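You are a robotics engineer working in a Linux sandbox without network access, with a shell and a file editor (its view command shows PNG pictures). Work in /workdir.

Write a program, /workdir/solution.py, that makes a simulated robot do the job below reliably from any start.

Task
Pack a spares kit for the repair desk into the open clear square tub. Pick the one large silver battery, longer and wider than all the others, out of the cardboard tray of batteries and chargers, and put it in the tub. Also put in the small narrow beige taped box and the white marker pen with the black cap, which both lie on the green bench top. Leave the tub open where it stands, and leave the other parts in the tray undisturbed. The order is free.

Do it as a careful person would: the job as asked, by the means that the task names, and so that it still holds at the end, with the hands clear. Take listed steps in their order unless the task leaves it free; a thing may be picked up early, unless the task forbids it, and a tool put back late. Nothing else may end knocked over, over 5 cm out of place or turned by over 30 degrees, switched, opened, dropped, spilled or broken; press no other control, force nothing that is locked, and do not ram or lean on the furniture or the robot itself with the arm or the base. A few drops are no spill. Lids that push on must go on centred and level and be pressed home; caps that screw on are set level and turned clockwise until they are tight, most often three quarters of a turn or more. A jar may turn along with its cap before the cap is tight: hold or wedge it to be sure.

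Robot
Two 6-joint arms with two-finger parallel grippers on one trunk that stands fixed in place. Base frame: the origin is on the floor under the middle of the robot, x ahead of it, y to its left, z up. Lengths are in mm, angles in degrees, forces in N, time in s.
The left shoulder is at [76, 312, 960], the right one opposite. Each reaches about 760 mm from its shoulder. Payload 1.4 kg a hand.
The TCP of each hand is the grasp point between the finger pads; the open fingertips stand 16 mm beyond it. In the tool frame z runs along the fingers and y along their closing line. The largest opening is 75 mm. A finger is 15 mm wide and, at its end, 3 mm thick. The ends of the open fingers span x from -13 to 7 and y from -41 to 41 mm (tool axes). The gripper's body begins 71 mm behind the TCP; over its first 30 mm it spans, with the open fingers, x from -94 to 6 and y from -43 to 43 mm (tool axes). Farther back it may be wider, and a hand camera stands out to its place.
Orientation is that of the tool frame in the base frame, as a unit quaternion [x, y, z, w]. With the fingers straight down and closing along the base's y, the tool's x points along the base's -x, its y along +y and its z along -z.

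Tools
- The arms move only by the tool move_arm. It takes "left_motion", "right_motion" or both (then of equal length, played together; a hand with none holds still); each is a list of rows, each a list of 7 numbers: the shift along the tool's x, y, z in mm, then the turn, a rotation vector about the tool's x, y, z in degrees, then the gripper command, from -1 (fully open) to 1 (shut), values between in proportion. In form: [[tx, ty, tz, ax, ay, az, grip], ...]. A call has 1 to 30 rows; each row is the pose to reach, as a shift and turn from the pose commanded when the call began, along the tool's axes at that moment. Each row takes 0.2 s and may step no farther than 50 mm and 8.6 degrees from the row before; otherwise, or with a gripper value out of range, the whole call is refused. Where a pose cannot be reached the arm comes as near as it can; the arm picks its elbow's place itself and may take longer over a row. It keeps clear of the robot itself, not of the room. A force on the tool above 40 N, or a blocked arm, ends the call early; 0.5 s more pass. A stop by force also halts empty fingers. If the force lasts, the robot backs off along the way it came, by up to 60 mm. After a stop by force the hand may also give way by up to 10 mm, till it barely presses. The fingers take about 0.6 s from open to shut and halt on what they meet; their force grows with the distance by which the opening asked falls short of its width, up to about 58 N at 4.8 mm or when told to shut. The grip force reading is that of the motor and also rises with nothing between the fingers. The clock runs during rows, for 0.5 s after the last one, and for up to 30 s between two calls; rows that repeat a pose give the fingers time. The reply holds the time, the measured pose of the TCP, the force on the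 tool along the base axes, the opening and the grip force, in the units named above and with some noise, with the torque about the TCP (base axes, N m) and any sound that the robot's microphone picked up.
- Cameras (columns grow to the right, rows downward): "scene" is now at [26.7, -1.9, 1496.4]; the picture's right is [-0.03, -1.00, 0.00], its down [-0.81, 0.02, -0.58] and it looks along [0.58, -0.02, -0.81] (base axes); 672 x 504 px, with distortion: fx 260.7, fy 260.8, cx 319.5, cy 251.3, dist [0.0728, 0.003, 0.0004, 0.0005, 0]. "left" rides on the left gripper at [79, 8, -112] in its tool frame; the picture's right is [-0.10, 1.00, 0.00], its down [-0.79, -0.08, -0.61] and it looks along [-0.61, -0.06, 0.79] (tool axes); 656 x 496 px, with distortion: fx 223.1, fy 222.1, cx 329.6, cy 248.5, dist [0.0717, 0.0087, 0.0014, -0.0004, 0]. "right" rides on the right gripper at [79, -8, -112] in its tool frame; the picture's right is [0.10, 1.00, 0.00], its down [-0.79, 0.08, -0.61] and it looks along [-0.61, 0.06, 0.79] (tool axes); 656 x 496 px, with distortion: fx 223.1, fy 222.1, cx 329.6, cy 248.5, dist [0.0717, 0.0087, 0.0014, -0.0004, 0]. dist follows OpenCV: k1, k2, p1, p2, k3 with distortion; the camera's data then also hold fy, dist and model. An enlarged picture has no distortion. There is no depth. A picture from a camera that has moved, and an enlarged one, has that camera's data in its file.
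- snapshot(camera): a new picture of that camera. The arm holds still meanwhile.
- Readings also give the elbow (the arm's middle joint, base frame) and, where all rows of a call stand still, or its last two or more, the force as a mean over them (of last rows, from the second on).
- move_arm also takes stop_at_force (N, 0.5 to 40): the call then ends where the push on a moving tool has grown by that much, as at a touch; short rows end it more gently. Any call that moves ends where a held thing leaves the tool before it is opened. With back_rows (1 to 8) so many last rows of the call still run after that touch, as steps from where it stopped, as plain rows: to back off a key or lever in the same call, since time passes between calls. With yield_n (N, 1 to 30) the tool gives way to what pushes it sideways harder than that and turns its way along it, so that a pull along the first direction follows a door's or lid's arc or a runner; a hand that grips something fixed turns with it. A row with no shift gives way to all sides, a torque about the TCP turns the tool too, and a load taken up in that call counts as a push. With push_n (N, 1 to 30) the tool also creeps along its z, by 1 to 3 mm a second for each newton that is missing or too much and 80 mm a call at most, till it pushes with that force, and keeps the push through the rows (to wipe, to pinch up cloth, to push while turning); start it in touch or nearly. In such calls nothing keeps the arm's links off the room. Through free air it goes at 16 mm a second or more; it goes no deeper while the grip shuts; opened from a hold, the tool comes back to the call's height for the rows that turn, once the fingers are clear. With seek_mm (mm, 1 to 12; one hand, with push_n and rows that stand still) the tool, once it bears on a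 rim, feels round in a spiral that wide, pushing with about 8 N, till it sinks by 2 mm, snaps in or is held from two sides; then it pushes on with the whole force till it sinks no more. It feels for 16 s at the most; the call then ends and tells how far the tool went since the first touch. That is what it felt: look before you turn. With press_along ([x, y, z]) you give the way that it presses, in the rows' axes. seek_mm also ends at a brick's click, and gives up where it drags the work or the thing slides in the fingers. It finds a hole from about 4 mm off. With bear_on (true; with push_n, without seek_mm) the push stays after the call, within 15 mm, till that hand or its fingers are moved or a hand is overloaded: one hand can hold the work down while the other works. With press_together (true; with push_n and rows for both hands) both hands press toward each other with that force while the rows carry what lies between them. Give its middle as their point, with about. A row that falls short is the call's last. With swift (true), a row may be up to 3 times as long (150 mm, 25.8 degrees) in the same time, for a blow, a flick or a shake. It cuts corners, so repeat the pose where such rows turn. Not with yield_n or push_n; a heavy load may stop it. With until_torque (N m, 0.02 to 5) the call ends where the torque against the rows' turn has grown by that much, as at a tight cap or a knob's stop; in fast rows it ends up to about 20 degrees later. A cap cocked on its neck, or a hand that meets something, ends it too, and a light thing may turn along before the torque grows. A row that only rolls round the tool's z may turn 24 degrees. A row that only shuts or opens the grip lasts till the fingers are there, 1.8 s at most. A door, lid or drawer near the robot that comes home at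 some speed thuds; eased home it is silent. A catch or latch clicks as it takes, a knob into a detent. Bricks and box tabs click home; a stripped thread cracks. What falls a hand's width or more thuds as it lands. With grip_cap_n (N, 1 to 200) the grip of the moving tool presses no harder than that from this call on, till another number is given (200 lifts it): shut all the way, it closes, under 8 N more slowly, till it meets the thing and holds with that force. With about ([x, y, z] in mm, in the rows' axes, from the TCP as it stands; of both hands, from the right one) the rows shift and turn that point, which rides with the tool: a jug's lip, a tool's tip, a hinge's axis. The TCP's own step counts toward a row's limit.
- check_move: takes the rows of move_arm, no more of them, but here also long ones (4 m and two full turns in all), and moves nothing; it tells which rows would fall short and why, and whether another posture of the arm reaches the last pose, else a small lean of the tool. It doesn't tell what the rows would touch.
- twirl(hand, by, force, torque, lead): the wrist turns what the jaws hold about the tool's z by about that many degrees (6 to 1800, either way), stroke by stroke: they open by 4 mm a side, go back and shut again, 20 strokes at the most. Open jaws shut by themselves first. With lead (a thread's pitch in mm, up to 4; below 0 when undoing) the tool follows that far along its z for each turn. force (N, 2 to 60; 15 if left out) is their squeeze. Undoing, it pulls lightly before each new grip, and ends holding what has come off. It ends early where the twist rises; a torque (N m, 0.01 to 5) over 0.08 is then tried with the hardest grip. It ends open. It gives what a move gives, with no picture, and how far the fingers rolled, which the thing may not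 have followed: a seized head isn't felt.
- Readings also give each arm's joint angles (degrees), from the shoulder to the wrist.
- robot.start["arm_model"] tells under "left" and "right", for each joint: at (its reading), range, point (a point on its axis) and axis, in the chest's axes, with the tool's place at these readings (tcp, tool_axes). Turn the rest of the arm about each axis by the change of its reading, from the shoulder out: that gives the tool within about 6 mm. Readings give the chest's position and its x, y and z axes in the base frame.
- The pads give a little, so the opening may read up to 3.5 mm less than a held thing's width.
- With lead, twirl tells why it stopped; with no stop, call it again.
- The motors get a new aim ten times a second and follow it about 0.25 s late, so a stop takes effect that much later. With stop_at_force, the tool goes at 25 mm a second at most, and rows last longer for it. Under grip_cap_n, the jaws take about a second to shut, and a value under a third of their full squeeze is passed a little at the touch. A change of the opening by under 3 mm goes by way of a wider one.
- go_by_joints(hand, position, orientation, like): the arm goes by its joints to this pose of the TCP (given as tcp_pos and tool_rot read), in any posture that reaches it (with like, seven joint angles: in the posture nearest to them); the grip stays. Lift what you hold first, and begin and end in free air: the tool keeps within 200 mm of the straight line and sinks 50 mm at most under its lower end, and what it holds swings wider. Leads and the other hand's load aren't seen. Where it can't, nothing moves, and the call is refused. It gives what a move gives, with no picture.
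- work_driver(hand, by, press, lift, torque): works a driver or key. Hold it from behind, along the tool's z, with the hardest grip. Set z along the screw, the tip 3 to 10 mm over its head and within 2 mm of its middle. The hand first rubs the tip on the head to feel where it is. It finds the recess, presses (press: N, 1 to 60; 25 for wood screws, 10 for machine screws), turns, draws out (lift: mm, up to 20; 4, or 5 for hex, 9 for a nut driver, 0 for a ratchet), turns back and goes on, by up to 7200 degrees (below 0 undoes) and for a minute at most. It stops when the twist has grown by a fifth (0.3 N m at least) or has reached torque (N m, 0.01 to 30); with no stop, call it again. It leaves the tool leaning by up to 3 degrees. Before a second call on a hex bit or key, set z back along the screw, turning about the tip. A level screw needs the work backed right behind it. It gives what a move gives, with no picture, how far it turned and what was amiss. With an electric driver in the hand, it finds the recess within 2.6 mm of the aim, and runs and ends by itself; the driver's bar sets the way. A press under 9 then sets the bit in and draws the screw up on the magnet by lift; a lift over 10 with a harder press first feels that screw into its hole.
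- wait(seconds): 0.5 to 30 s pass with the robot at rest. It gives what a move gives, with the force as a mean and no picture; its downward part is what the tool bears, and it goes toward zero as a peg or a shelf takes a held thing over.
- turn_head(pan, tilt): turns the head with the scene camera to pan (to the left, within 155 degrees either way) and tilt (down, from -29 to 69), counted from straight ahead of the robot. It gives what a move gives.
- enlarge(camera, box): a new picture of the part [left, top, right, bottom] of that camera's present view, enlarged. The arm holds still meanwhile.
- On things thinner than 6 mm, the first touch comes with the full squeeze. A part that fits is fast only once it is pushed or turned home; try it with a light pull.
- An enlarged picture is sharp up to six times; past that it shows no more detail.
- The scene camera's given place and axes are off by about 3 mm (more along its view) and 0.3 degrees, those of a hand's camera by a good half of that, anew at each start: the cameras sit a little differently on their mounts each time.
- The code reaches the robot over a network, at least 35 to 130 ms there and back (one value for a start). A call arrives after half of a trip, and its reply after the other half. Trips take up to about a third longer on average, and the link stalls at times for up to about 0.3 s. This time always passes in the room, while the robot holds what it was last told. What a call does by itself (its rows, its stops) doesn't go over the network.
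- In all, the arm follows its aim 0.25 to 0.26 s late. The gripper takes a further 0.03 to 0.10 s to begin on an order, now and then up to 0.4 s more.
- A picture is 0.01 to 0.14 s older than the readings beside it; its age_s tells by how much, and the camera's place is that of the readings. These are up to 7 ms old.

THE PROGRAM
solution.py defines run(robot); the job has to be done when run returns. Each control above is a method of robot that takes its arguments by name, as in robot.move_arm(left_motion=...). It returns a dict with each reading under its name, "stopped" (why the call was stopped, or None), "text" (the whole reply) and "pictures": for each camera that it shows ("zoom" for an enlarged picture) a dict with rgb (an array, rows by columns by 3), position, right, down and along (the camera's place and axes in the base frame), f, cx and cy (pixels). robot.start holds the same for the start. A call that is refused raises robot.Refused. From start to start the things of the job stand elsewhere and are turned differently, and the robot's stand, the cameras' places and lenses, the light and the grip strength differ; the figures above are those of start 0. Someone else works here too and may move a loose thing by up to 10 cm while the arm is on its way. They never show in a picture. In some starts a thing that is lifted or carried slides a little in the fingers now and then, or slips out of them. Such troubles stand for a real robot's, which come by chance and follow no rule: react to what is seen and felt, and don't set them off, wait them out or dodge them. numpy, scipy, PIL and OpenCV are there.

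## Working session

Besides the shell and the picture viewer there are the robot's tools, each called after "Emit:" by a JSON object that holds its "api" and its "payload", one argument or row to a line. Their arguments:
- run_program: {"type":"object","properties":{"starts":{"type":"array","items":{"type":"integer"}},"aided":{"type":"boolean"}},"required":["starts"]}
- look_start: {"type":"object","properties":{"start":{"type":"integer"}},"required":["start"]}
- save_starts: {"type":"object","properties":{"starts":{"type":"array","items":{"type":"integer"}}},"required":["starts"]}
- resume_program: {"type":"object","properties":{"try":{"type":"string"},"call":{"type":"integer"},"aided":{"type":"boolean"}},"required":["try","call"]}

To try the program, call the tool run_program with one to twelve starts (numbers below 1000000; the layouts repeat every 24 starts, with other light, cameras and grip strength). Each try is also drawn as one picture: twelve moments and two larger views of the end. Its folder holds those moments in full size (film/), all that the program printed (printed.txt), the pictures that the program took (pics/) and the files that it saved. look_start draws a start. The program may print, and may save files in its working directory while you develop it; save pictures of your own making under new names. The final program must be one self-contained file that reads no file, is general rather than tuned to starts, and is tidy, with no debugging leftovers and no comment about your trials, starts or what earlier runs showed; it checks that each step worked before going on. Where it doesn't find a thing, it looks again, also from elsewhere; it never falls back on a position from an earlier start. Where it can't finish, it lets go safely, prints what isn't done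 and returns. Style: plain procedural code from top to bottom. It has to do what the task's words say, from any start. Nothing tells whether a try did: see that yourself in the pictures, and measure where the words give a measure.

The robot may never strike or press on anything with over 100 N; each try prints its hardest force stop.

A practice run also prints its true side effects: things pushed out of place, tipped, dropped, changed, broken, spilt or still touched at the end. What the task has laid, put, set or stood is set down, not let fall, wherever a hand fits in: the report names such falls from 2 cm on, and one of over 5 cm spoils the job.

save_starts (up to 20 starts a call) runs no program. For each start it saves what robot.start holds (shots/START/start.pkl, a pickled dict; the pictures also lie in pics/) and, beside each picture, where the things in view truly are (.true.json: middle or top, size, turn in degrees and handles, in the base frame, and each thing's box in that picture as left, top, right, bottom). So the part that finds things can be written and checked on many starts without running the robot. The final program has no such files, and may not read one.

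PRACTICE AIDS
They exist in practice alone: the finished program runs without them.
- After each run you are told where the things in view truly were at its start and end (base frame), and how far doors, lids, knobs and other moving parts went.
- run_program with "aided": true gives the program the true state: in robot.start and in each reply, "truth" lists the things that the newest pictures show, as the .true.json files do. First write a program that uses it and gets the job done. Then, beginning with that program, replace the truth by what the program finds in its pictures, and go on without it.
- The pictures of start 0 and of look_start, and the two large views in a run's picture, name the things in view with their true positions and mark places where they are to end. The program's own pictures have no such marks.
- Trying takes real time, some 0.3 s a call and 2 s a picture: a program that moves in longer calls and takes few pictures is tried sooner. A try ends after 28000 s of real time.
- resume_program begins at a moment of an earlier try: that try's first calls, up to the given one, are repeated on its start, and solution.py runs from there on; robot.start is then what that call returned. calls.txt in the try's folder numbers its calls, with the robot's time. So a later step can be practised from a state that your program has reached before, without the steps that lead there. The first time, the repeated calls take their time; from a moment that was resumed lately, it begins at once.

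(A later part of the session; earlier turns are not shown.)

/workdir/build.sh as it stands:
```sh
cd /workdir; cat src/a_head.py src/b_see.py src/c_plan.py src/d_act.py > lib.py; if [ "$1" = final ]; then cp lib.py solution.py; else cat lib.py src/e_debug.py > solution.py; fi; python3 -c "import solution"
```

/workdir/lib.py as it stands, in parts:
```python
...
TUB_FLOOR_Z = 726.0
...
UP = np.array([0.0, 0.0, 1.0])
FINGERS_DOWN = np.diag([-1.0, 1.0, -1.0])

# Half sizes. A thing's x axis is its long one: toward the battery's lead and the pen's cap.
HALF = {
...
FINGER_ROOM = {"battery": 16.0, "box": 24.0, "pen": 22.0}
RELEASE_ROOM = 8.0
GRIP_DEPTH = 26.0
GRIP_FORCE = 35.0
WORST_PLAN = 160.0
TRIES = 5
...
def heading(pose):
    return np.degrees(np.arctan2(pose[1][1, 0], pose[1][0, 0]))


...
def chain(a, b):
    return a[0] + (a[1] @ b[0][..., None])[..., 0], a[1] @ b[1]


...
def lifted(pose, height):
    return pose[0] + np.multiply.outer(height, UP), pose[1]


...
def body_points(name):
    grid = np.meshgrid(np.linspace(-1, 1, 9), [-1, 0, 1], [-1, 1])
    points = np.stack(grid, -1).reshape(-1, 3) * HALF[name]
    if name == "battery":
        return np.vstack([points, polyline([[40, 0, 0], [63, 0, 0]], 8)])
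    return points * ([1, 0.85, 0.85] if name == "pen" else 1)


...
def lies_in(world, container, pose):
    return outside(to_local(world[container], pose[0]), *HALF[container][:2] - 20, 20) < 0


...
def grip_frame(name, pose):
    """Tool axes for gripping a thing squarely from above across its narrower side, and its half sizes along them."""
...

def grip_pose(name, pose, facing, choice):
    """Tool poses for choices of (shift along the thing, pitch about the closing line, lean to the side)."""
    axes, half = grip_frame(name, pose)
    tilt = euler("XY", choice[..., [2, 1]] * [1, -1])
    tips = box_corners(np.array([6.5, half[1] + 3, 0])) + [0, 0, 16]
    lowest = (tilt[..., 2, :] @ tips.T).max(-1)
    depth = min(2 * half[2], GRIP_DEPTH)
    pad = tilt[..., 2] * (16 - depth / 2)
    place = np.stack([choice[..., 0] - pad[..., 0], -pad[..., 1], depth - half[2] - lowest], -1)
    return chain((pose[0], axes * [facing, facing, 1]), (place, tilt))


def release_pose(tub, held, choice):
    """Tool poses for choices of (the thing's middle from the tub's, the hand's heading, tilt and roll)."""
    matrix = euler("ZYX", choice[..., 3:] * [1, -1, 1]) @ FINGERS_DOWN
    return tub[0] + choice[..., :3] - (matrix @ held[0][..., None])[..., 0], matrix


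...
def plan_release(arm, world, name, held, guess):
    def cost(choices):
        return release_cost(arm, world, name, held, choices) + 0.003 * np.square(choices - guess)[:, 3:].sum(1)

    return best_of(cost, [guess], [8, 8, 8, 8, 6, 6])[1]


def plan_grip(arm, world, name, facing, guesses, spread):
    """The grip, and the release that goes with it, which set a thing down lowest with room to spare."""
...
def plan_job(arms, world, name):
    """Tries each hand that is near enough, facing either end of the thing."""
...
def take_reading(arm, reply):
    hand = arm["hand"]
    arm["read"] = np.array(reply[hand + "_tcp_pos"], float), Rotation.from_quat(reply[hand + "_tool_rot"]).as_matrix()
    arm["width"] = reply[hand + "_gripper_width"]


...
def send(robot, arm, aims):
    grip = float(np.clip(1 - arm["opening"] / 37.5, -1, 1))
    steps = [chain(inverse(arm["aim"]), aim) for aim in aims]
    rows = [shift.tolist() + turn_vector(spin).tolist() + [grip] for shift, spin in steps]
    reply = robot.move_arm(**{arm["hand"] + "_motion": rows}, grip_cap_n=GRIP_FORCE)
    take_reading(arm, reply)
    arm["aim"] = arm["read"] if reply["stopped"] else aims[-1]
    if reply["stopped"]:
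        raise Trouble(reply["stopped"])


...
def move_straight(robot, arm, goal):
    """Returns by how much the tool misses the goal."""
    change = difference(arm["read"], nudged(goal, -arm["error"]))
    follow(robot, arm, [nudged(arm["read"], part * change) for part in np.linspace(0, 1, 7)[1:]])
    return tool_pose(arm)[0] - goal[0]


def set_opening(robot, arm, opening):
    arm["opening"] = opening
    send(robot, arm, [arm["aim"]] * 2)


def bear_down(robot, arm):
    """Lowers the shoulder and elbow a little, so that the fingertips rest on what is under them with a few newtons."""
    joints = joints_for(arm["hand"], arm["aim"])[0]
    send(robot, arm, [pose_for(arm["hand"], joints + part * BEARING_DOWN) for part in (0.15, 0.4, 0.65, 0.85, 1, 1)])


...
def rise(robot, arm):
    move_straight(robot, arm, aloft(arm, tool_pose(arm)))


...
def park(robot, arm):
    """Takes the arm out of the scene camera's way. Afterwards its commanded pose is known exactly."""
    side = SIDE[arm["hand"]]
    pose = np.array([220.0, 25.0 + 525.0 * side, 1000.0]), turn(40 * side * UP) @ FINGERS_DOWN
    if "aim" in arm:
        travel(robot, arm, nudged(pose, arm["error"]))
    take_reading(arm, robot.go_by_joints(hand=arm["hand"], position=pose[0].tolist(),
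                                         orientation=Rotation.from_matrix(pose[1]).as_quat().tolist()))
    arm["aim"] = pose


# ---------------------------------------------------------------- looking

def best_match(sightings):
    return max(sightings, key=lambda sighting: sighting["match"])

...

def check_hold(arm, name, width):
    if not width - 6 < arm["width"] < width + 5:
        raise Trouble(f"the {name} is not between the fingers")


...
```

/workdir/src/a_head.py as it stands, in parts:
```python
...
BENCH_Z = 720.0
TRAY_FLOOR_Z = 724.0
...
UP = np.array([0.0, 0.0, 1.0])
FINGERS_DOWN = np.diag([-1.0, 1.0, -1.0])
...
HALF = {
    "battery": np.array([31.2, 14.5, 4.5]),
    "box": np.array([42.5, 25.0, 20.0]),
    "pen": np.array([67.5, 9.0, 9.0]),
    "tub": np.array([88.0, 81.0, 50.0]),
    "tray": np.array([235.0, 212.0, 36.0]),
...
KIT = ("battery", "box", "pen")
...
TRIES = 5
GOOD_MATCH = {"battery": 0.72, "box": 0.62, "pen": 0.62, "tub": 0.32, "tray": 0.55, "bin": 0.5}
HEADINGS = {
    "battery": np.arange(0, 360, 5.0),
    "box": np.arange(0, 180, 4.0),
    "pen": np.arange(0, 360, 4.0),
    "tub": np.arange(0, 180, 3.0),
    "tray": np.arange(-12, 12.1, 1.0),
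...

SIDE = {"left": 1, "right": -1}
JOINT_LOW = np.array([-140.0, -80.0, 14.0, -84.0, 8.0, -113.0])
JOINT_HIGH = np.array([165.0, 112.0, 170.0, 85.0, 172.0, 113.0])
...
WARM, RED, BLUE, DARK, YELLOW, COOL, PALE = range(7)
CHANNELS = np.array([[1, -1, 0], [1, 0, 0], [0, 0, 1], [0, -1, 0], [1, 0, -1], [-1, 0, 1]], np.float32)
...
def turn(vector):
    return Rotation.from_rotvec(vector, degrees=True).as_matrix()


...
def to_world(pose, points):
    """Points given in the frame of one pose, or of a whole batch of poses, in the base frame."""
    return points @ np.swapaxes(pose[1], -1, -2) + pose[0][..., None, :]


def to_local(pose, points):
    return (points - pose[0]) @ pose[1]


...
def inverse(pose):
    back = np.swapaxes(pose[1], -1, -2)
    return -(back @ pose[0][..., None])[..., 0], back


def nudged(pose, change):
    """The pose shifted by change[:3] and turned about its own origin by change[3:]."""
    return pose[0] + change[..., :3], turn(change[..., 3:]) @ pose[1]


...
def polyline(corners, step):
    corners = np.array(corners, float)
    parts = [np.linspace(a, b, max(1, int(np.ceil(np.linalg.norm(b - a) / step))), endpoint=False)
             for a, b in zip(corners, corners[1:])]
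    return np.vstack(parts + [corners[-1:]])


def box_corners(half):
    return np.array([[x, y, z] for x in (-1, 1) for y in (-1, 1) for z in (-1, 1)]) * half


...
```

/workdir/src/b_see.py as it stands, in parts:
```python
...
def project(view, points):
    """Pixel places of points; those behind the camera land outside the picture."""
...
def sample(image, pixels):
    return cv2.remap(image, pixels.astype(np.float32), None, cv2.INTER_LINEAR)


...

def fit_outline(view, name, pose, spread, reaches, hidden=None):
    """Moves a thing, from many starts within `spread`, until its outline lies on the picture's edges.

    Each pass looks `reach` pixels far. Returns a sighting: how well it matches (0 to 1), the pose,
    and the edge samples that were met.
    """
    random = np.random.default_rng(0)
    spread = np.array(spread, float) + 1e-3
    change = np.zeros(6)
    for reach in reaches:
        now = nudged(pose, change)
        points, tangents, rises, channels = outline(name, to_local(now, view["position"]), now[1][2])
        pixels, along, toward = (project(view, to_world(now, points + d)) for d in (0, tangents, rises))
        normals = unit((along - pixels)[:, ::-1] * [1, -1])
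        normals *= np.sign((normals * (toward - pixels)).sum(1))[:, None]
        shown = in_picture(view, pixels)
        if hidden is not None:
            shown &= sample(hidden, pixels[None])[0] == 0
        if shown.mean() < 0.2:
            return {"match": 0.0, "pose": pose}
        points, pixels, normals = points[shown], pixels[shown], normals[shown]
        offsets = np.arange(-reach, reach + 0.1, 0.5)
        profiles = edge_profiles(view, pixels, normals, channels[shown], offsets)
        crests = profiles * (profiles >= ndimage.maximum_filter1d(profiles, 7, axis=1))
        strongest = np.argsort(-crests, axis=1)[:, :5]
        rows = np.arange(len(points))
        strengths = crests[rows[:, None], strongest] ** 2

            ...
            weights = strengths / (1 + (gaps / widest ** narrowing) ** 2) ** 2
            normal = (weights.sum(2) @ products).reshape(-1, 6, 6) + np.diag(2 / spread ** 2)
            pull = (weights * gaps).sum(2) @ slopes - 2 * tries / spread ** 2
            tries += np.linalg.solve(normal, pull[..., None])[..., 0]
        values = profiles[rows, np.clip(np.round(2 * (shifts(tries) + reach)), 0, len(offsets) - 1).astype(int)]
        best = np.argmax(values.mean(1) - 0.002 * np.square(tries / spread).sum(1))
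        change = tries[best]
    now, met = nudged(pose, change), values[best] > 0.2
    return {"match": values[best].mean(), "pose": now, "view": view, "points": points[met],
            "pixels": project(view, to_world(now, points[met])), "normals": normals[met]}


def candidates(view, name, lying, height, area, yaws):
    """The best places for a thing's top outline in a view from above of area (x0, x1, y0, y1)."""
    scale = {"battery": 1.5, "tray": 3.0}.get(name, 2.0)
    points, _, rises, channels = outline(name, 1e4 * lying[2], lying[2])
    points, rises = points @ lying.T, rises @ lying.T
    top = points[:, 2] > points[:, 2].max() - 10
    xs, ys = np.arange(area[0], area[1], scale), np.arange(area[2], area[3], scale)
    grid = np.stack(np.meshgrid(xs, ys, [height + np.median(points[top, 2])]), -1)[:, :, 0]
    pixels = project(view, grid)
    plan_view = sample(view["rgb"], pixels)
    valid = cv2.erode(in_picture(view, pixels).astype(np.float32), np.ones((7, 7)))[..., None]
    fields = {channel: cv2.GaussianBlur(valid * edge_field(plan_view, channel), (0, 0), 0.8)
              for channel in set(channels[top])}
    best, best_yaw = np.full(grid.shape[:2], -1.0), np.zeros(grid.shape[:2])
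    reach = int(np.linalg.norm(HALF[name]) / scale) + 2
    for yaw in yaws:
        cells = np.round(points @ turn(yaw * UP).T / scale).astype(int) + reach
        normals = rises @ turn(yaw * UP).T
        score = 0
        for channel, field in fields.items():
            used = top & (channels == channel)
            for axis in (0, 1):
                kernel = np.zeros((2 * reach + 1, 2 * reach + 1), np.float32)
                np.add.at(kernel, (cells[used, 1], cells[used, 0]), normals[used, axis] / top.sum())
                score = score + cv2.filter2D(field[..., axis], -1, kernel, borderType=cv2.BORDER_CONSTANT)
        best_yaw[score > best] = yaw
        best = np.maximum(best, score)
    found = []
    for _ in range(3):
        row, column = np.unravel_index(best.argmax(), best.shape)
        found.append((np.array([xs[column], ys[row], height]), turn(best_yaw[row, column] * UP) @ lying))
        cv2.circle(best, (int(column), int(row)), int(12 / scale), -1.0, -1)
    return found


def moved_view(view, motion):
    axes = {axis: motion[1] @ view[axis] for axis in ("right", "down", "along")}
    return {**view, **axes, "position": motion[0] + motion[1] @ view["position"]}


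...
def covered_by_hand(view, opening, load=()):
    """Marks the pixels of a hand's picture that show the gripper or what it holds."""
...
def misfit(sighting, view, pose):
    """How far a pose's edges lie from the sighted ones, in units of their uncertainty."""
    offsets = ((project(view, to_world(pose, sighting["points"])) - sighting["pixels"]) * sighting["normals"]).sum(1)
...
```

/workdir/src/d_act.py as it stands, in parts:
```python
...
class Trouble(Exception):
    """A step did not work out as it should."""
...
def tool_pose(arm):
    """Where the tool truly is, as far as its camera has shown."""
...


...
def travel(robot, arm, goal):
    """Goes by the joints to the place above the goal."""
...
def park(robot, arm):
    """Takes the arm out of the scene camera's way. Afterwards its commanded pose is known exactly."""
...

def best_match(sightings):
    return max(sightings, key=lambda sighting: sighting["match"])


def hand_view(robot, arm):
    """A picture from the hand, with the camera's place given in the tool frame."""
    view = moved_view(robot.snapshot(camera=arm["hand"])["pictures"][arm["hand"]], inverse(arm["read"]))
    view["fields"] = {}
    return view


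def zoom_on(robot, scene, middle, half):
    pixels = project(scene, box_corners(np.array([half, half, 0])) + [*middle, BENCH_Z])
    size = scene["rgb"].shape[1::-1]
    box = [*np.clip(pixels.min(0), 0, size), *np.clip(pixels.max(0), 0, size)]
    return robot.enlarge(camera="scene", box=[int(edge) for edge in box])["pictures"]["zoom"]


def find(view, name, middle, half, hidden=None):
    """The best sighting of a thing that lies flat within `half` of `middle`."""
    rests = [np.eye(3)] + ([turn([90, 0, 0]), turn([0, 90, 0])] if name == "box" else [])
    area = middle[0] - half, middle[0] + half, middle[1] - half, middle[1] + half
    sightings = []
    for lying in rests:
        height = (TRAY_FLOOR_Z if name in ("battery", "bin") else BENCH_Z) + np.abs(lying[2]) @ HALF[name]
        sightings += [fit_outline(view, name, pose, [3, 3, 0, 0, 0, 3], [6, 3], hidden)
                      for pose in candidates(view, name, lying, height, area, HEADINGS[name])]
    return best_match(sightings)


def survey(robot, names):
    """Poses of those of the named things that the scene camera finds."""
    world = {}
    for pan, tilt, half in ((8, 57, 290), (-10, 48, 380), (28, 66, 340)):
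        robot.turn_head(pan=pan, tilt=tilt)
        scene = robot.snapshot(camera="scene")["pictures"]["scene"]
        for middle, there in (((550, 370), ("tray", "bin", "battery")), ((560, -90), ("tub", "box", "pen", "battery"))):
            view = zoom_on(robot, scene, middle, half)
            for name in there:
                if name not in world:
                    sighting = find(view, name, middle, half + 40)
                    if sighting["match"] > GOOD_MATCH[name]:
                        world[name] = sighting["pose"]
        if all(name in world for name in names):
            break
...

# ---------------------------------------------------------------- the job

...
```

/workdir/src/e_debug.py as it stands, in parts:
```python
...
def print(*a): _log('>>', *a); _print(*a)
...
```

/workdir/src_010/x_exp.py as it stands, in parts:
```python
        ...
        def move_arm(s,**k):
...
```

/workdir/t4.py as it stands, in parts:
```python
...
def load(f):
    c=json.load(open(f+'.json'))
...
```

View /workdir/v/a.png

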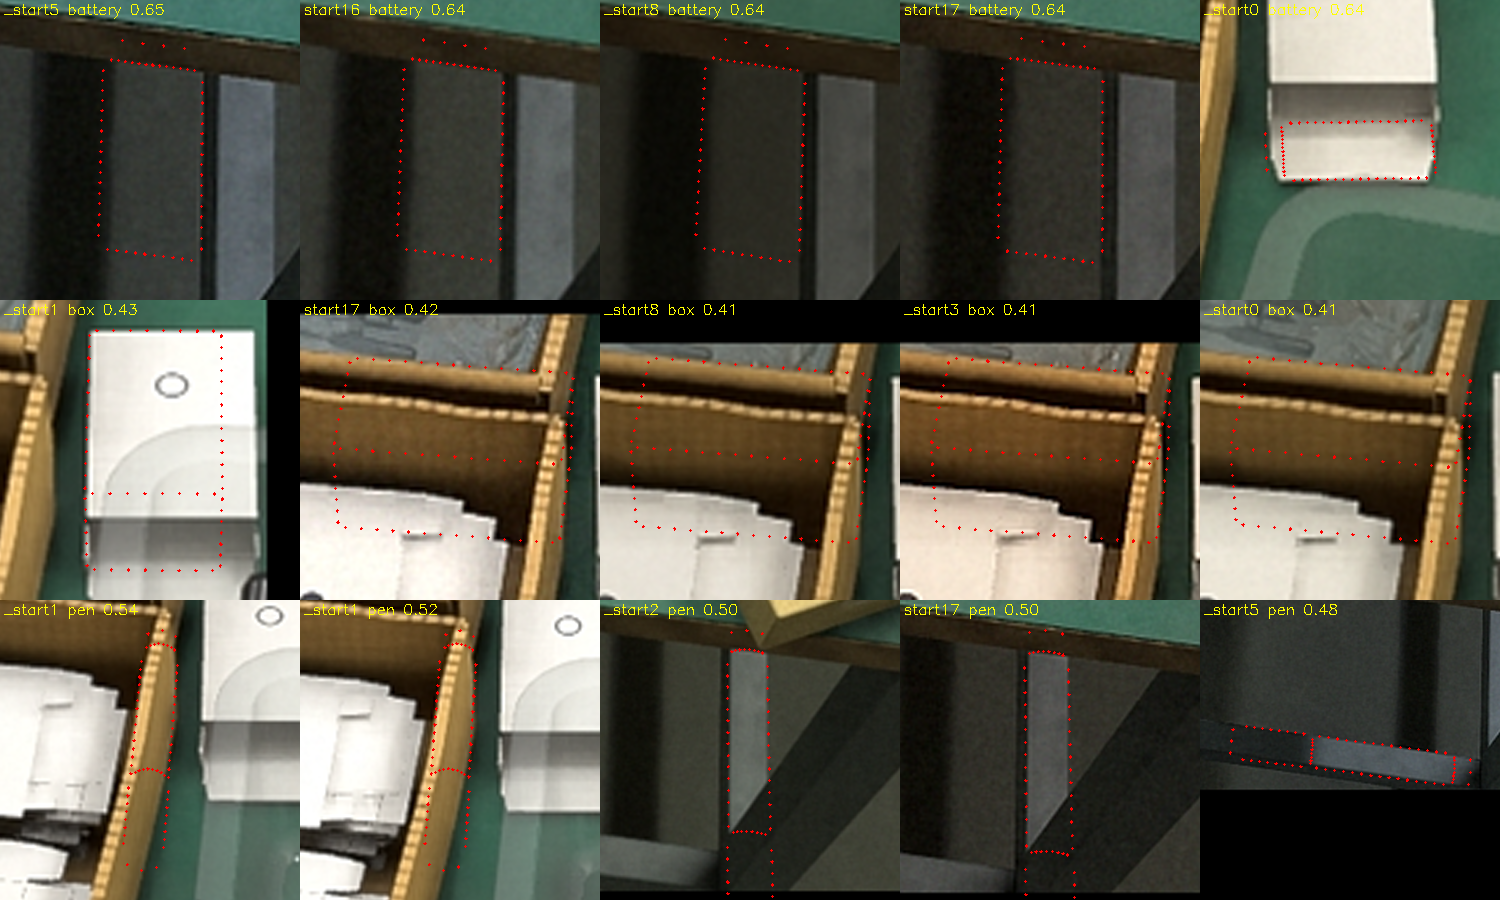

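```bash
cd /workdir; python3 - <<'E'
def sub(f,a,b):
    s=open(f).read(); assert a in s,(f,a); open(f,'w').write(s.replace(a,b))
sub('src/a_head.py','''GOOD_MATCH = {"battery": 0.72, "box": 0.62, "pen": 0.62, "tub": 0.32, "tray": 0.55, "bin": 0.5}
''','''GOOD_MATCH = {"battery": 0.7, "box": 0.55, "pen": 0.55, "tub": 0.28, "tray": 0.55, "bin": 0.5}
SURE_MATCH = 0.72
PERCH_HEIGHT = {"battery": 18.0, "box": 12.0, "pen": 40.0}
''')
f='src/b_see.py'
sub(f,'def fit_outline(view, name, pose, spread, reaches, hidden=None):','def fit_outline(view, name, pose, spread, reaches):')
sub(f,'''        if hidden is not None:
            shown &= sample(hidden, pixels[None])[0] == 0''','''        if "hidden" in view:
            shown &= sample(view["hidden"], pixels[None])[0] == 0''')
sub(f,'return {"match": 0.0, "pose": pose}','return {"match": 0.0, "pose": pose, "shown": 0.0}')
sub(f,'"pose": now, "view": view, "points"','"pose": now, "shown": shown.mean(), "points"')
sub(f,'''the pose,
    and the edge samples that were met.''','''the pose,
    the share of the outline that is in view, and the edge samples that were met.''')
sub(f,'''def candidates(view, name, lying, height, area, yaws):
    """The best places for a thing's top outline in a view from above of area (x0, x1, y0, y1)."""''','''def candidates(view, name, about, half, yaws):
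    """The best poses for a thing's top outline that a level shift by up to `half` and one of the yaws make of `about`."""
    middle, lying = about''')
sub(f,'''    top = points[:, 2] > points[:, 2].max() - 10
    xs, ys = np.arange(area[0], area[1], scale), np.arange(area[2], area[3], scale)
    grid = np.stack(np.meshgrid(xs, ys, [height + np.median(points[top, 2])]), -1)[:, :, 0]
''','''    top = (points[:, 2] > points[:, 2].max() - 30) | (name == "pen")
    level = np.median(points[top, 2])
    ray = middle - view["position"]
    parallax = np.outer(level - points[:, 2], ray / ray[2])
    xs, ys = middle[:2, None] + np.arange(-half, half, scale)
    grid = np.stack(np.meshgrid(xs, ys, [middle[2] + level]), -1)[:, :, 0]
''')
sub(f,'reach = int(np.linalg.norm(HALF[name]) / scale) + 2','reach = int((np.linalg.norm(HALF[name]) + np.abs(parallax).max()) / scale) + 2')
sub(f,'np.round(points @ turn(yaw * UP).T / scale)','np.round((points @ turn(yaw * UP).T + parallax) / scale)')
sub(f,'ys[row], height])','ys[row], middle[2]])')
sub(f,'''def moved_view(''','''def contrast(view, name, pose):
    """How clearly the battery shows its yellow tape, or the pen its black cap; 1 is clearly enough."""
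    if name == "battery":
        z = 4.0 * np.sign(to_local(pose, view["position"])[2])
        strips, channel, enough = [[[28, -11, z], [28, 11, z]], [[17, -11, z], [17, 11, z]]], YELLOW, 0.45
    elif name == "pen":
        strips, channel, enough = [[[-50, 0, 0], [12, 0, 0]], [[30, 0, 0], [60, 0, 0]]], BLUE, 0.9
    else:
        return 1.0
    first, second = (np.median(np.log(sample(view["rgb"], project(view, to_world(pose, polyline(strip, 2)))[None]) + 12.0)
                               @ CHANNELS[channel]) for strip in strips)
    return (first - second) / enough


def best_match(sightings):
    return max(sightings, key=lambda sighting: sighting["match"])


def find(view, name, perched):
    """The best sighting of a thing in the view's area: lying flat or, if `perched`, on top of other things."""
    sides = [np.eye(3)] + ([turn([90, 0, 0]), turn([0, 90, 0])] if name == "box" else [])
    ground = TRAY_FLOOR_Z if name in ("battery", "bin") else BENCH_Z
    tilts, spread = [[0, 0, 0]], [3, 3, 0, 0, 0, 3]
    if perched:
        ground += PERCH_HEIGHT[name]
        tilts += [[0, 18, 0], [0, -18, 0]] + ([] if name == "pen" else [[18, 0, 0], [-18, 0, 0]])
        spread = [8, 6, 10, 10, 10, 4]
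    sightings = []
    for side in sides:
        middle = np.array([*view["middle"], ground + np.abs(side[2]) @ HALF[name]])
        for tilt in tilts:
            for pose in candidates(view, name, (middle, turn(tilt) @ side), view["half"], HEADINGS[name]):
                sighting = fit_outline(view, name, pose, spread, [6, 3])
                sighting["match"] *= min(1, sighting["shown"] / 0.8, contrast(view, name, sighting["pose"]))
                sighting["match"] -= 0.04 * perched
                sightings.append(sighting)
    return best_match(sightings)


def moved_view(''')
s=open('src/d_act.py').read()
a=s.index('def best_match'); b=s.index('# ---------------------------------------------------------------- the job')
s=s[:a]+'''def hand_view(robot, arm):
    """A picture from the hand, with the camera's place given in the tool frame."""
    view = moved_view(robot.snapshot(camera=arm["hand"])["pictures"][arm["hand"]], inverse(arm["read"]))
    return {**view, "fields": {}, "hidden": covered_by_hand(view, arm["width"])}


def zoom_on(robot, scene, middle, half):
    pixels = project(scene, box_corners(np.array([half, half, 0])) + [*middle, BENCH_Z])
    size = scene["rgb"].shape[1::-1]
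    box = [*np.clip(pixels.min(0), 0, size), *np.clip(pixels.max(0), 0, size)]
    view = robot.enlarge(camera="scene", box=[int(edge) for edge in box])["pictures"]["zoom"]
    return {**view, "middle": middle, "half": half + 30}


def views_from_head(robot, pan, tilt, half):
    robot.turn_head(pan=pan, tilt=tilt)
    scene = robot.snapshot(camera="scene")["pictures"]["scene"]
    return {side: zoom_on(robot, scene, middle, half) for side, middle in WORK_AREAS.items()}


def views_from_hands(robot, arms):
    views = {}
    for arm in arms:
        middle = WORK_AREAS[arm["hand"]]
        travel(robot, arm, (np.array([440.0, middle[1] - 40, 940.0]), FINGERS_DOWN))
        views[arm["hand"]] = {**moved_view(hand_view(robot, arm), tool_pose(arm)), "middle": middle, "half": 280}
        park(robot, arm)
    return views


def survey(robot, free_arms, needed):
    """The poses of the things in sight. While a needed one is missing, it looks again from elsewhere."""
    world = {}
    for head in (*HEAD_LOOKS, None):
        views = views_from_head(robot, *head) if head else views_from_hands(robot, free_arms)
        for name in HALF:
            fitting = [view for side, view in views.items() if STANDS_ON.get(name, side) == side]
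            if name in world or not fitting:
                continue
            sighting = best_match(find(view, name, False) for view in fitting)
            if name in KIT and name in needed and sighting["match"] < SURE_MATCH:
                sighting = best_match([sighting] + [find(view, name, True) for view in fitting])
            if sighting["match"] > GOOD_MATCH[name]:
                world[name] = sighting["pose"]
        if all(name in world for name in needed):
            break
    return world


def correct_hand(arm, view, sighting, expected, doubt, own_spread):
    """Shares out what a sighting shows between the hand's error and the thing's, and returns the thing's pose."""
    spread = np.concatenate([doubt * np.array([7, 7, 6, 3, 3, 3]), own_spread])

    def residuals(change):
        seen = moved_view(view, nudged(arm["read"], arm["error"] + change[:6]))
        return np.concatenate([misfit(sighting, seen, nudged(expected, change[6:])), change / spread])

    solved = least_squares(residuals, np.zeros(12))
    if solved.cost > 14:
        raise Trouble("something has been moved")
    arm["error"] = arm["error"] + solved.x[:6]
    return nudged(expected, solved.x[6:])


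def locate_thing(arm, view, name, expected, doubt):
    """Finds a part of the kit in a hand's picture. `doubt` scales how far the hand may be off."""
    placed = moved_view(view, tool_pose(arm))
    own_spread = np.array([2, 2, 2, 4, 4, 1.5] if name == "battery" else [2, 2, 0.7, 1, 1, 1])
    if expected[0][2] - grip_frame(name, expected)[1][2] > TRAY_FLOOR_Z + 4:
        own_spread = doubt * np.array([12, 9, 14, 9, 9, 5])
    poses = candidates(placed, name, expected, HALF[name][0] + 50, np.arange(-16, 17, 4.0)) + [expected]
    sighting = best_match(fit_outline(placed, name, pose, np.hypot([4, 4, 6, 3, 3, 3], own_spread), [28, 14, 4]) for pose in poses)
    if sighting["match"] < 0.92 * GOOD_MATCH[name]:
        raise Trouble(f"the hand's camera does not show the {name} where it was")
    return correct_hand(arm, view, sighting, expected, doubt, own_spread)


def locate_tub(arm, view, expected, doubt, least_match):
    placed = {**moved_view(view, tool_pose(arm)), "hidden": covered_by_hand(view, arm["width"], arm["load"])}
    reaches = [int(50 * doubt), int(25 * doubt), 8, 4]
    sighting = fit_outline(placed, "tub", expected, doubt * np.array([10, 10, 7, 3, 3, 3]), reaches)
    if sighting["match"] < least_match:
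        raise Trouble("the hand's camera does not show the tub where it was")
    return correct_hand(arm, view, sighting, expected, doubt, [2, 2, 0.7, 1, 1, 1])


def sight_in_hand(view, name, held):
    """Finds the held thing in the tool frame. It may slide and swing between the pads."""
    return fit_outline(view, name, held, [7, 1.5, 5, 2.5, 6, 1.5], [30, 12, 4])


'''+s[b:]
open('src/d_act.py','w').write(s)
sub('src/a_head.py','''
SIDE = {''','''
# The middles of the tray and of the green bench top, and the head's pan, tilt and half width of view.
WORK_AREAS = {"left": (550.0, 370.0), "right": (570.0, -90.0)}
STANDS_ON = {"tray": "left", "bin": "left", "tub": "right"}
HEAD_LOOKS = ((8, 57, 305), (-10, 48, 380), (28, 66, 340))

SIDE = {''')
E
sh build.sh final; cat > t17.py <<'E'
import os; os.environ['OMP_NUM_THREADS']='1'; os.environ['OPENBLAS_NUM_THREADS']='1'
from show import *
import glob,time
from multiprocessing import Pool
cv2.setNumThreads(1)
def job(r):
    ims=[];out=[]
    D=[d for d in pickle.load(open(r+'/data.pkl','rb')) if d['kind']=='find']
    TR=[{**d['view'],'middle':(550,370),'half':330} for d in D if d['name']=='tray']; B=[{**d['view'],'middle':(570,-90),'half':330} for d in D if d['name']=='tub']
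    for n,v in (('battery',TR[0]),('battery',TR[-1]),('battery',B[0]),('battery',B[-3]),('pen',B[0]),('pen',TR[0]),('box',TR[0]),('box',B[-2]),('pen',B[-1])):
        t=time.time(); a=find(v,n,False); t1=time.time(); b=find(v,n,True); t2=time.time()
        out.append(f"{n[:2]} {a['match']:.2f}/{b['match']:.2f} c{contrast(v,n,b['pose']):.1f}"+(f" {b['pose'][0].astype(int)}" if len(out) in(0,4,7,8) else '')+(f' t{t1-t:.1f}/{t2-t1:.1f}' if r.endswith('t8') else ''))
    return r[-7:]+' '+' | '.join(out)
with Pool(2) as p: print('\n'.join(p.map(job,sorted(glob.glob('runs/011_*'))+['runs/009_start0','runs/009_start1','runs/010_start16'])))
E
time python3 t17.py
```

```text
start17 ba 0.78/0.81 c2.6 [599 351 745] | ba 0.56/0.53 c1.5 | ba 0.57/0.56 c0.9 | ba 0.83/0.79 c2.1 | pe 0.73/0.54 c1.2 [438  31 766] | pe 0.40/0.39 c2.1 | bo 0.41/0.44 c1.0 | bo 0.64/0.64 c1.0 [679 -12 752] | pe 0.53/0.59 c0.9 [671 -47 763]
_start2 ba 0.85/0.83 c2.7 [607 367 745] | ba 0.54/0.57 c1.3 | ba 0.58/0.61 c0.9 | ba 0.82/0.79 c2.1 | pe 0.80/0.63 c0.9 [455 -30 766] | pe 0.32/0.39 c2.1 | bo 0.40/0.43 c1.0 | bo 0.63/0.66 c1.0 [679  -5 756] | pe 0.62/0.63 c1.2 [691   6 766]
_start3 ba 0.80/0.79 c1.5 [610 371 745] | ba 0.51/0.50 c2.6 | ba 0.52/0.55 c0.9 | ba 0.85/0.81 c1.1 | pe 0.54/0.69 c1.3 [382 -18 765] | pe 0.37/0.38 c1.8 | bo 0.40/0.42 c1.0 | bo 0.65/0.67 c1.0 [667   2 755] | pe 0.59/0.59 c1.2 [667   6 766]
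_start4 ba 0.79/0.79 c1.5 [560 369 746] | ba 0.49/0.50 c1.2 | ba 0.60/0.57 c1.7 | ba 0.91/0.86 c2.7 | pe 0.74/0.70 c1.7 [330  21 764] | pe 0.13/0.36 c2.1 | bo 0.40/0.43 c1.0 | bo 0.61/0.66 c1.0 [550 -20 755] | pe 0.56/0.63 c1.6 [572 -32 767]
_start5 ba 0.83/0.81 c2.7 [612 366 746] | ba 0.51/0.54 c2.5 | ba 0.59/0.58 c0.9 | ba 0.90/0.84 c2.5 | pe 0.78/0.66 c1.3 [397 -45 765] | pe 0.37/0.36 c2.1 | bo 0.34/0.42 c1.0 | bo 0.55/0.64 c1.0 [569  -3 754] | pe 0.57/0.65 c1.4 [588   0 767]
_start8 ba 0.83/0.80 c2.7 [607 363 745] t2.0/10.8 | ba 0.50/0.54 c1.0 t2.0/10.9 | ba 0.60/0.64 c1.0 t2.0/11.1 | ba 0.84/0.80 c1.6 t2.0/11.1 | pe 0.70/0.73 c1.6 [442 -27 766] t1.3/4.0 | pe 0.38/0.39 c2.1 t1.3/4.0 | bo 0.40/0.40 c1.0 t3.6/12.0 | bo 0.66/0.69 c1.0 [648 -58 753] t3.4/11.4 | pe 0.58/0.62 c1.6 [670 -54 766] t1.3/3.7
_start0 ba 0.83/0.82 c2.7 [565 360 744] | ba 0.53/0.55 c1.6 | ba 0.51/0.57 c0.8 | ba 0.91/0.86 c2.6 | pe 0.78/0.69 c1.1 [363 -15 765] | pe 0.12/0.39 c2.2 | bo 0.41/0.44 c1.0 | bo 0.57/0.63 c1.0 [551  -4 754] | pe 0.60/0.63 c1.5 [551 -15 766]
_start1 ba 0.82/0.81 c1.5 [560 413 744] | ba 0.54/0.58 c1.7 | ba 0.49/0.50 c1.8 | ba 0.88/0.83 c2.1 | pe 0.63/0.52 c1.2 [389  12 764] | pe 0.39/0.39 c1.0 | bo 0.43/0.46 c1.0 | bo 0.46/0.62 c1.0 [649  40 751] | pe 0.59/0.59 c1.1 [579  61 764]
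start16 ba 0.85/0.83 c2.7 [608 363 745] | ba 0.58/0.59 c1.7 | ba 0.55/0.57 c0.9 | ba 0.82/0.78 c2.0 | pe 0.64/0.53 c1.2 [437  48 765] | pe 0.40/0.41 c2.1 | bo 0.40/0.44 c1.0 | bo 0.69/0.69 c1.0 [687 -21 747] | pe 0.55/0.53 c1.1 [651  21 767]
real	8m8.557s
user	14m37.791s
sys	0m0.673s
```

```bash
cd /workdir; python3 - <<'E'
def sub(f,a,b):
    s=open(f).read(); assert a in s,(f,a); open(f,'w').write(s.replace(a,b))
f='src/a_head.py'
sub(f,'SURE_MATCH = 0.72\n','')
sub(f,'"pen": 0.55, "tub"','"pen": 0.52, "tub"')
sub(f,'"pen": 40.0}','"pen": 45.0}')
f='src/b_see.py'
sub(f,'''[[[-50, 0, 0], [12, 0, 0]], [[30, 0, 0], [60, 0, 0]]], BLUE, 0.9''','''[[[-50, -4, 0], [12, 4, 0]], [[30, -6, 0], [60, 6, 0]]], BLUE, 0.5''')
sub(f,'''                sighting["match"] -= 0.04 * perched
''','')
sub(f,'"pose": now, "shown": shown.mean(), "points": points[met],\n            "pixels"','"pose": now, "shown": shown.mean(), "eye": view["position"],\n            "points": points[met], "pixels"')
f='src/d_act.py'
s=open(f).read()
a=s.index('def survey('); b=s.index('def correct_hand')
s=s[:a]+'''def seek(world, views, name, thorough):
    """Enters a thing's pose in `world`, if one of the views shows it."""
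    sighting = best_match(find(view, name, False) for view in views)
    if thorough and sighting["match"] < GOOD_MATCH[name]:
        sighting = best_match(find(view, name, True) for view in views)
    if sighting["match"] < GOOD_MATCH[name]:
        return
    world[name] = position, axes = sighting["pose"]
    if name in KIT and "tub" in world and not lies_in(world, "tub", world[name]):
        # What lies on top of others in the tub seems to lie on the bench behind it.
        ray = sighting["eye"] - position
        nearer = position + PERCH_HEIGHT[name] * ray / ray[2], axes
        if lies_in(world, "tub", nearer):
            world[name] = nearer


def survey(robot, free_arms, needed):
    """The poses of the things in sight. While a needed one is missing, it looks again from elsewhere."""
    world = {}
    for head in (*HEAD_LOOKS, None):
        views = views_from_head(robot, *head) if head else views_from_hands(robot, free_arms)
        for name in (*STANDS_ON, *KIT):
            fitting = [view for side, view in views.items() if STANDS_ON.get(name, side) == side]
            if fitting and name not in world:
                seek(world, fitting, name, name in KIT and name in needed)
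        if all(name in world for name in needed):
            break
    return world


'''+s[b:]
a=s.index('def correct_hand'); b=s.index('def sight_in_hand')
s=s[:a]+'''def correct_hand(arm, view, name, sighting, expected, doubt):
    """Shares out what a sighting shows between the hand's error and the thing's, and returns the thing's pose.

    `doubt` scales how far the hand may be off. What neither error explains is trouble.
    """
    own = [2, 2, 2, 4, 4, 1.5] if name == "battery" else [2, 2, 0.7, 1, 1, 1]
    spread = np.concatenate([doubt * np.array([7, 7, 6, 3, 3, 3]), own])

    def residuals(change):
        seen = moved_view(view, nudged(arm["read"], arm["error"] + change[:6]))
        return np.concatenate([misfit(sighting, seen, nudged(expected, change[6:])), change / spread])

    solved = least_squares(residuals, np.zeros(12))
    if solved.cost > 14:
        raise Trouble(f"the {name} has moved")
    arm["error"] = arm["error"] + solved.x[:6]
    return nudged(expected, solved.x[6:])


def locate_thing(arm, view, name, expected, doubt):
    """The pose of a part of the kit, from a hand's picture. One that lies flat also shows the hand's error."""
    placed = moved_view(view, tool_pose(arm))
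    poses = candidates(placed, name, expected, HALF[name][0] + 50, np.arange(-16, 17, 4.0)) + [expected]
    flat, perched = (best_match(fit_outline(placed, name, pose, spread, [28, 14, 4]) for pose in poses)
                     for spread in ([5, 5, 6, 3, 3, 3], [8, 8, 18, 9, 9, 5]))
    if max(flat["match"], perched["match"]) < 0.92 * GOOD_MATCH[name]:
        raise Trouble(f"the hand's camera does not show the {name} where it was")
    if perched["match"] > flat["match"] - 0.05 and underside(name, perched["pose"]) > TRAY_FLOOR_Z + 16:
        return perched["pose"]
    return correct_hand(arm, view, name, best_match([flat, perched]), expected, doubt)


def locate_tub(arm, view, expected, doubt, least_match):
    placed = {**moved_view(view, tool_pose(arm)), "hidden": covered_by_hand(view, arm["width"], arm["load"])}
    reaches = [int(50 * doubt), int(25 * doubt), 8, 4]
    sighting = fit_outline(placed, "tub", expected, doubt * np.array([10, 10, 7, 3, 3, 3]), reaches)
    if sighting["match"] < least_match:
        raise Trouble("the hand's camera does not show the tub where it was")
    return correct_hand(arm, view, "tub", sighting, expected, doubt)


'''+s[b:]
a=s.index('def check_hold')
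s=s[:a]+'''def check_hold(arm, world, name):
    width = 2 * grip_frame(name, world[name])[1][1]
    if not width - 6 < arm["width"] < width + 5:
        raise Trouble(f"the {name} is not between the fingers")


def pick(robot, world, name, plan):
    """Grips a thing where it lies and returns its pose in the tool frame."""
    arm, facing, half = plan["arm"], plan["facing"], grip_frame(name, world[name])[1]
    depth = min(2 * half[2], GRIP_DEPTH)
    arm["opening"] = 2 * half[1] + FINGER_ROOM[name]
    travel(robot, arm, grip_pose(name, world[name], facing, plan["grip"]))
    for doubt, height in ((1.0, depth + 40), (0.5, depth + 14), (0.4, 0.0)):
        world[name] = locate_thing(arm, hand_view(robot, arm), name, world[name], doubt)
        if height > 0:
            plan.update(plan_grip(arm, world, name, facing, [[*plan["grip"], *plan["release"]]], 0.3))
        grip = grip_pose(name, world[name], facing, plan["grip"])
        miss = move_straight(robot, arm, lifted(grip, height))
    if np.linalg.norm(miss) > 14:
        raise Trouble(f"the fingers did not get down round the {name}")
    if depth < GRIP_DEPTH:
        bear_down(robot, arm)
    set_opening(robot, arm, 0)
    check_hold(arm, world, name)
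    held = to_local(tool_pose(arm), world[name][0]) * [1, 0, 1], grip[1].T @ world[name][1]
    sighting = sight_in_hand(hand_view(robot, arm), name, held)
    if sighting["match"] < 0.6 * GOOD_MATCH[name] or np.linalg.norm(sighting["pose"][0] - held[0]) > 16:
        raise Trouble(f"the {name} sits badly in the fingers")
    return sighting["pose"]


def lower_into_tub(robot, world, name, plan, least_match):
    """Carries the held thing over the tub, sights both from there, and goes down to where it is to be let go."""
    arm = plan["arm"]
    ahead = turn(plan["release"][3] * UP)
    goal = world["tub"][0] + ahead @ [-30, 0, 115], ahead @ turn([0, -25, 0]) @ FINGERS_DOWN
    for doubt in (1.0, 0.5):
        travel(robot, arm, goal)
        check_hold(arm, world, name)
        view = hand_view(robot, arm)
        sighting = sight_in_hand(view, name, plan["held"])
        if sighting["match"] > 0.8 * GOOD_MATCH[name]:
            plan["held"] = sighting["pose"]
        arm["load"] = to_world(plan["held"], body_points(name))
        world["tub"] = locate_tub(arm, view, world["tub"], doubt, least_match)
        plan["release"] = plan_release(arm, world, name, plan["held"], plan["release"])
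        goal = release_pose(world["tub"], plan["held"], plan["release"])
    for height in (60.0, 25.0, 0.0):
        miss = move_straight(robot, arm, lifted(goal, height))
        check_hold(arm, world, name)
        if height > 0 and miss[2] > 12:
            raise Trouble(f"the {name} met something on the way into the tub")


def find_tub_again(robot, arm, world):
    """Holds the hand aside while the scene camera looks. What is in the tub has gone along with it."""
    travel(robot, arm, (np.array([430.0, 230.0 * SIDE[arm["hand"]], BENCH_Z]), tool_pose(arm)[1]))
    tub = survey(robot, [], ["tub"]).get("tub", world["tub"])
    for name in KIT:
        if name in world and lies_in(world, "tub", world[name]):
            world[name] = world[name][0] + tub[0] - world["tub"][0], world[name][1]
    world["tub"] = tub


def bring(robot, world, name, plan):
    """Takes a thing down into the tub and returns its pose there. Failing that, it sets the thing down where it was."""
    arm = plan["arm"]
    plan["held"] = pick(robot, world, name, plan)
    arm["load"] = to_world(plan["held"], body_points(name))
    source = tool_pose(arm)
    rise(robot, arm)
    for least_match in (0.37, 0.28, 0.2):
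        try:
            lower_into_tub(robot, world, name, plan, least_match)
            return chain(tool_pose(arm), plan["held"])
        except Trouble as trouble:
            print(f"On the way with the {name}: {trouble}.")
        rise(robot, arm)
        check_hold(arm, world, name)
        find_tub_again(robot, arm, world)
    travel(robot, arm, source)
    move_straight(robot, arm, source)
    raise Trouble("it does not go into the tub")


def let_go_and_leave(robot, arm):
    """Opens the fingers a little, rises and parks. Tells whether the arm got clear."""
    arm["load"] = NO_LOAD
    for _ in range(3):
        try:
            if arm["opening"] == 0:
                set_opening(robot, arm, arm["width"] + RELEASE_ROOM + 1.5)
            rise(robot, arm)
            park(robot, arm)
            return True
        except Trouble as trouble:
            print(f"Taking the {arm['hand']} hand away: {trouble}.")
    return False


def take_stock(robot, arms, in_tub, confirmed):
    """Surveys the bench. `in_tub` holds poses counted from the tub's middle, `confirmed` what has been seen in there."""
    world = survey(robot, arms, [name for name in HALF if name not in confirmed])
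    if "tub" not in world:
        raise Trouble("the tub is not to be seen")
    for name in KIT:
        if name in world and lies_in(world, "tub", world[name]):
            confirmed.add(name)
            in_tub.setdefault(name, (world[name][0] - world["tub"][0], world[name][1]))
        elif name in world:
            confirmed.discard(name)
            in_tub.pop(name, None)
        if name in in_tub:
            world[name] = world["tub"][0] + in_tub[name][0], in_tub[name][1]
    return world


def pack_kit(robot, arms, in_tub, confirmed):
    tries = dict.fromkeys(KIT, 0)
    while True:
        world = take_stock(robot, arms, in_tub, confirmed)
        waiting = [name for name in KIT if name in world and name not in in_tub and tries[name] < TRIES]
        if not waiting:
            return
        name = min(waiting, key=lambda name: tries[name] // 3)
        plan = plan_job(arms, world, name)
        if plan is None or plan["cost"] > WORST_PLAN:
            print(f"No hand can safely take the {name} to the tub.")
            tries[name] += 3
            continue
        tries[name] += 1
        try:
            pose = bring(robot, world, name, plan)
            rest = settled(world, name, pose)
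            in_tub[name] = rest[0] - world["tub"][0], rest[1]
        except Trouble as trouble:
            print(f"Fetching the {name}: {trouble}.")
        if not let_go_and_leave(robot, plan["arm"]):
            raise Trouble("an arm is stuck")


def run(robot):
    arms = [{"hand": hand, "error": np.zeros(6), "opening": 75.0, "load": NO_LOAD} for hand in ("right", "left")]
    in_tub, confirmed = {}, set()
    try:
        for arm in arms:
            take_reading(arm, robot.start)
            arm["aim"] = arm["read"]
            park(robot, arm)
        pack_kit(robot, arms, in_tub, confirmed)
    except Trouble as trouble:
        print(f"Stopping: {trouble}.")
    for name in KIT:
        if name in confirmed:
            print(f"The {name} is in the tub.")
        elif name in in_tub:
            print(f"Not confirmed: the {name} was let go in the tub, but has not been seen there.")
        else:
            print(f"Not done: the {name} is not in the tub.")
'''
s=s.replace('''    reply = robot.move_arm(**{arm["hand"] + "_motion": rows}, grip_cap_n=GRIP_FORCE)
''','''    try:
        reply = robot.move_arm(**{arm["hand"] + "_motion": rows}, grip_cap_n=GRIP_FORCE)
    except robot.Refused as refusal:
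        raise Trouble(f"the move is refused: {refusal}") from refusal
''')
a=s.index('    if "aim" in arm:'); b=s.index('# ---------------------------------------------------------------- looking')
s=s[:a]+'''    travel(robot, arm, nudged(pose, arm["error"]))
    try:
        take_reading(arm, robot.go_by_joints(hand=arm["hand"], position=pose[0].tolist(),
                                             orientation=Rotation.from_matrix(pose[1]).as_quat().tolist()))
    except robot.Refused as refusal:
        raise Trouble(f"parking is refused: {refusal}") from refusal
    arm["aim"] = pose


'''+s[b:]
open(f,'w').write(s)
sub('src/a_head.py','FINGERS_DOWN = np.diag([-1.0, 1.0, -1.0])\n','FINGERS_DOWN = np.diag([-1.0, 1.0, -1.0])\nNO_LOAD = np.zeros((0, 3))\n')
sub('src/c_plan.py','def grip_pose(','''def underside(name, pose):
    return pose[0][2] - grip_frame(name, pose)[1][2]


def settled(world, name, pose):
    """About where a thing that is let go in the tub comes to lie: on the floor or on what is there already."""
    tops = [world[other][0][2] + HALF[other][2] for other in KIT if other in world and lies_in(world, "tub", world[other])]
    height = min(pose[0][2], max(tops, default=TUB_FLOOR_Z) + HALF[name][2])
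    return np.array([*pose[0][:2], height]), turn(heading(pose) * UP)


def grip_pose(''')
E
sh build.sh final; cat p2.py; cat > t18.py <<'E'
import os; os.environ['OMP_NUM_THREADS']='1'; os.environ['OPENBLAS_NUM_THREADS']='1'
import lib,glob
from show import *
from multiprocessing import Pool
cv2.setNumThreads(1)
S=[]
b0=lib.best_match
def b1(a): r=b0(a); S.append(r); return r
lib.best_match=b1
def job(r):
    out=[]
    for d in pickle.load(open(r+'/data.pkl','rb')):
        if d['kind']=='locate' and d['name']!='tub':
            arm=dict(d['arm']); v={**d['raw'],'fields':{}}; v['hidden']=covered_by_hand(v,arm['width']); S.clear(); t=''
            try: lib.locate_thing(arm,v,d['name'],d['start'],d['args'][0])
            except Trouble as e: t='!'
            out.append(f"{d['name'][:2]}{t} {S[0]['match']*100:.0f}/{S[1]['match']*100:.0f} {underside(d['name'],S[0]['pose'])-724:.0f}/{underside(d['name'],S[1]['pose'])-724:.0f}")
    return r[-7:]+' '+'|'.join(out)
with Pool(2) as p: print('\n'.join(p.map(job,sorted(glob.glob('runs/011_*')))))
E
time python3 t18.py
```

```text
import pickle,glob,time,sys,json
exec(''.join(open(f'src/{f}.py').read() for f in ('a_head','b_see','c_plan')))
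np.set_printoptions(precision=0,suppress=True,linewidth=200)
N={'battery':'large battery','box':'narrow taped box','pen':'marker pen','tub':'clear kit tub'}
def tpose(T,n):
    t=T[N[n]]; M=turn(t['yaw']*UP); return np.array(t['centre'])-(16.5*M[:,0] if n=='battery' else 0),M
def tworld(s):
    T={}
    for c in ['scene','left','right']:
        for t in json.load(open(f'shots/{s}/pics/000_{c}.true.json'))['things']: T[t['name']]=t
    w={n:tpose(T,n) for n in N}; w['battery']=(w['battery'][0]-[0,0,1],turn(2*UP)@w['battery'][1]); b=w['battery'][0]
    w['tray']=(b+[-31,-50,26],np.eye(3)); w['bin']=(b+[128,55,30],turn(-2.3*UP)); return w
if __name__=='__main__':
  arms=[dict(hand=h,error=np.zeros(6)) for h in SIDE]
  for s in map(int,sys.argv[1:]):
    w=tworld(s); print(s,w['tub'][0][:2],round(heading(w['tub'])))
    for n in KIT:
        t0=time.time(); p=plan_job(arms,w,n); a=p['arm']; g=grip_pose(n,w[n],p['facing'],p['grip']); held=chain(inverse(g),w[n]); r=release_pose(w['tub'],held,p['release']); th=chain(r,held)
        gc=grip_cost(a,w,n,grip_pose(n,w[n],p['facing'],p['grip'][None]),p['grip'][None])[0]
        H=to_world(r,hand_points(a['hand'],2*HALF[n][1]+8)); B=to_world(th,body_points(n))
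        print(f"  {n:7} {a['hand'][0]} {p['facing']:2} c{p['cost']:.0f} gc{gc:.0f}",p['grip'],p['release'],f"z {th[0][2]:.0f} low {B[:,2].min():.0f} gaps {gap_to('tub',w['tub'],H):.1f} {gap_to('tub',w['tub'],B):.1f} incl {np.degrees(np.arcsin(th[1][2,:2]))} t{time.time()-t0:.1f}")
        w[n]=(np.r_[th[0][:2],726+HALF[n][2]],turn(heading(th)*UP))
start17 ba 91/92 4/3|ba 93/93 0/-0|ba 90/90 0/-0|bo 87/88 1/1|bo 85/85 -6/-6|bo 85/85 -4/-4|pe 86/86 -5/-13|pe 86/86 -4/-3|pe 83/84 -0/-1
_start2 ba 91/91 7/8|ba 90/90 1/1|ba 87/87 -0/-1|bo 86/86 1/1|bo 77/77 -4/-4|bo 76/76 -4/-4|pe 91/91 -5/-4|pe 80/81 -6/0|pe 70/71 -4/1
_start3 ba 87/88 -3/-2|ba 86/86 0/-0|ba 86/86 -1/-1|bo 90/90 1/1|bo 86/86 -5/-5|bo 86/86 -5/-5|pe 90/90 -6/-7|pe 82/81 -7/-7|pe 70/70 -6/-6
_start4 ba 91/91 3/1|ba 88/88 -1/-1|ba 90/90 -1/-2|bo 80/80 -3/-3|bo 80/81 -5/-5|bo 80/80 -4/-4|pe 85/85 -4/-10|pe 81/81 -2/-2|pe 80/80 -3/-4
_start5 ba 90/91 7/6|ba 90/91 0/-1|ba 87/87 -3/-3|bo 85/85 2/3|bo 85/85 -3/-3|bo 86/86 -6/-6|pe 87/87 -5/-4|pe 82/81 -5/-5|pe 79/80 -5/-5
_start8 ba 89/90 4/2|ba 91/92 -1/-2|ba 91/91 0/-0|ba 87/89 -3/-1|ba 86/86 2/2|ba 86/86 1/1|bo 78/79 0/-0|bo! 87/87 -5/-5|bo 87/87 -2/-2|bo 82/82 -7/-6|bo 80/80 -4/-4|pe 88/88 -5/-4|pe 80/81 -3/1|pe 70/71 -3/1
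real	0m11.833s
user	0m20.543s
sys	0m0.440s
```

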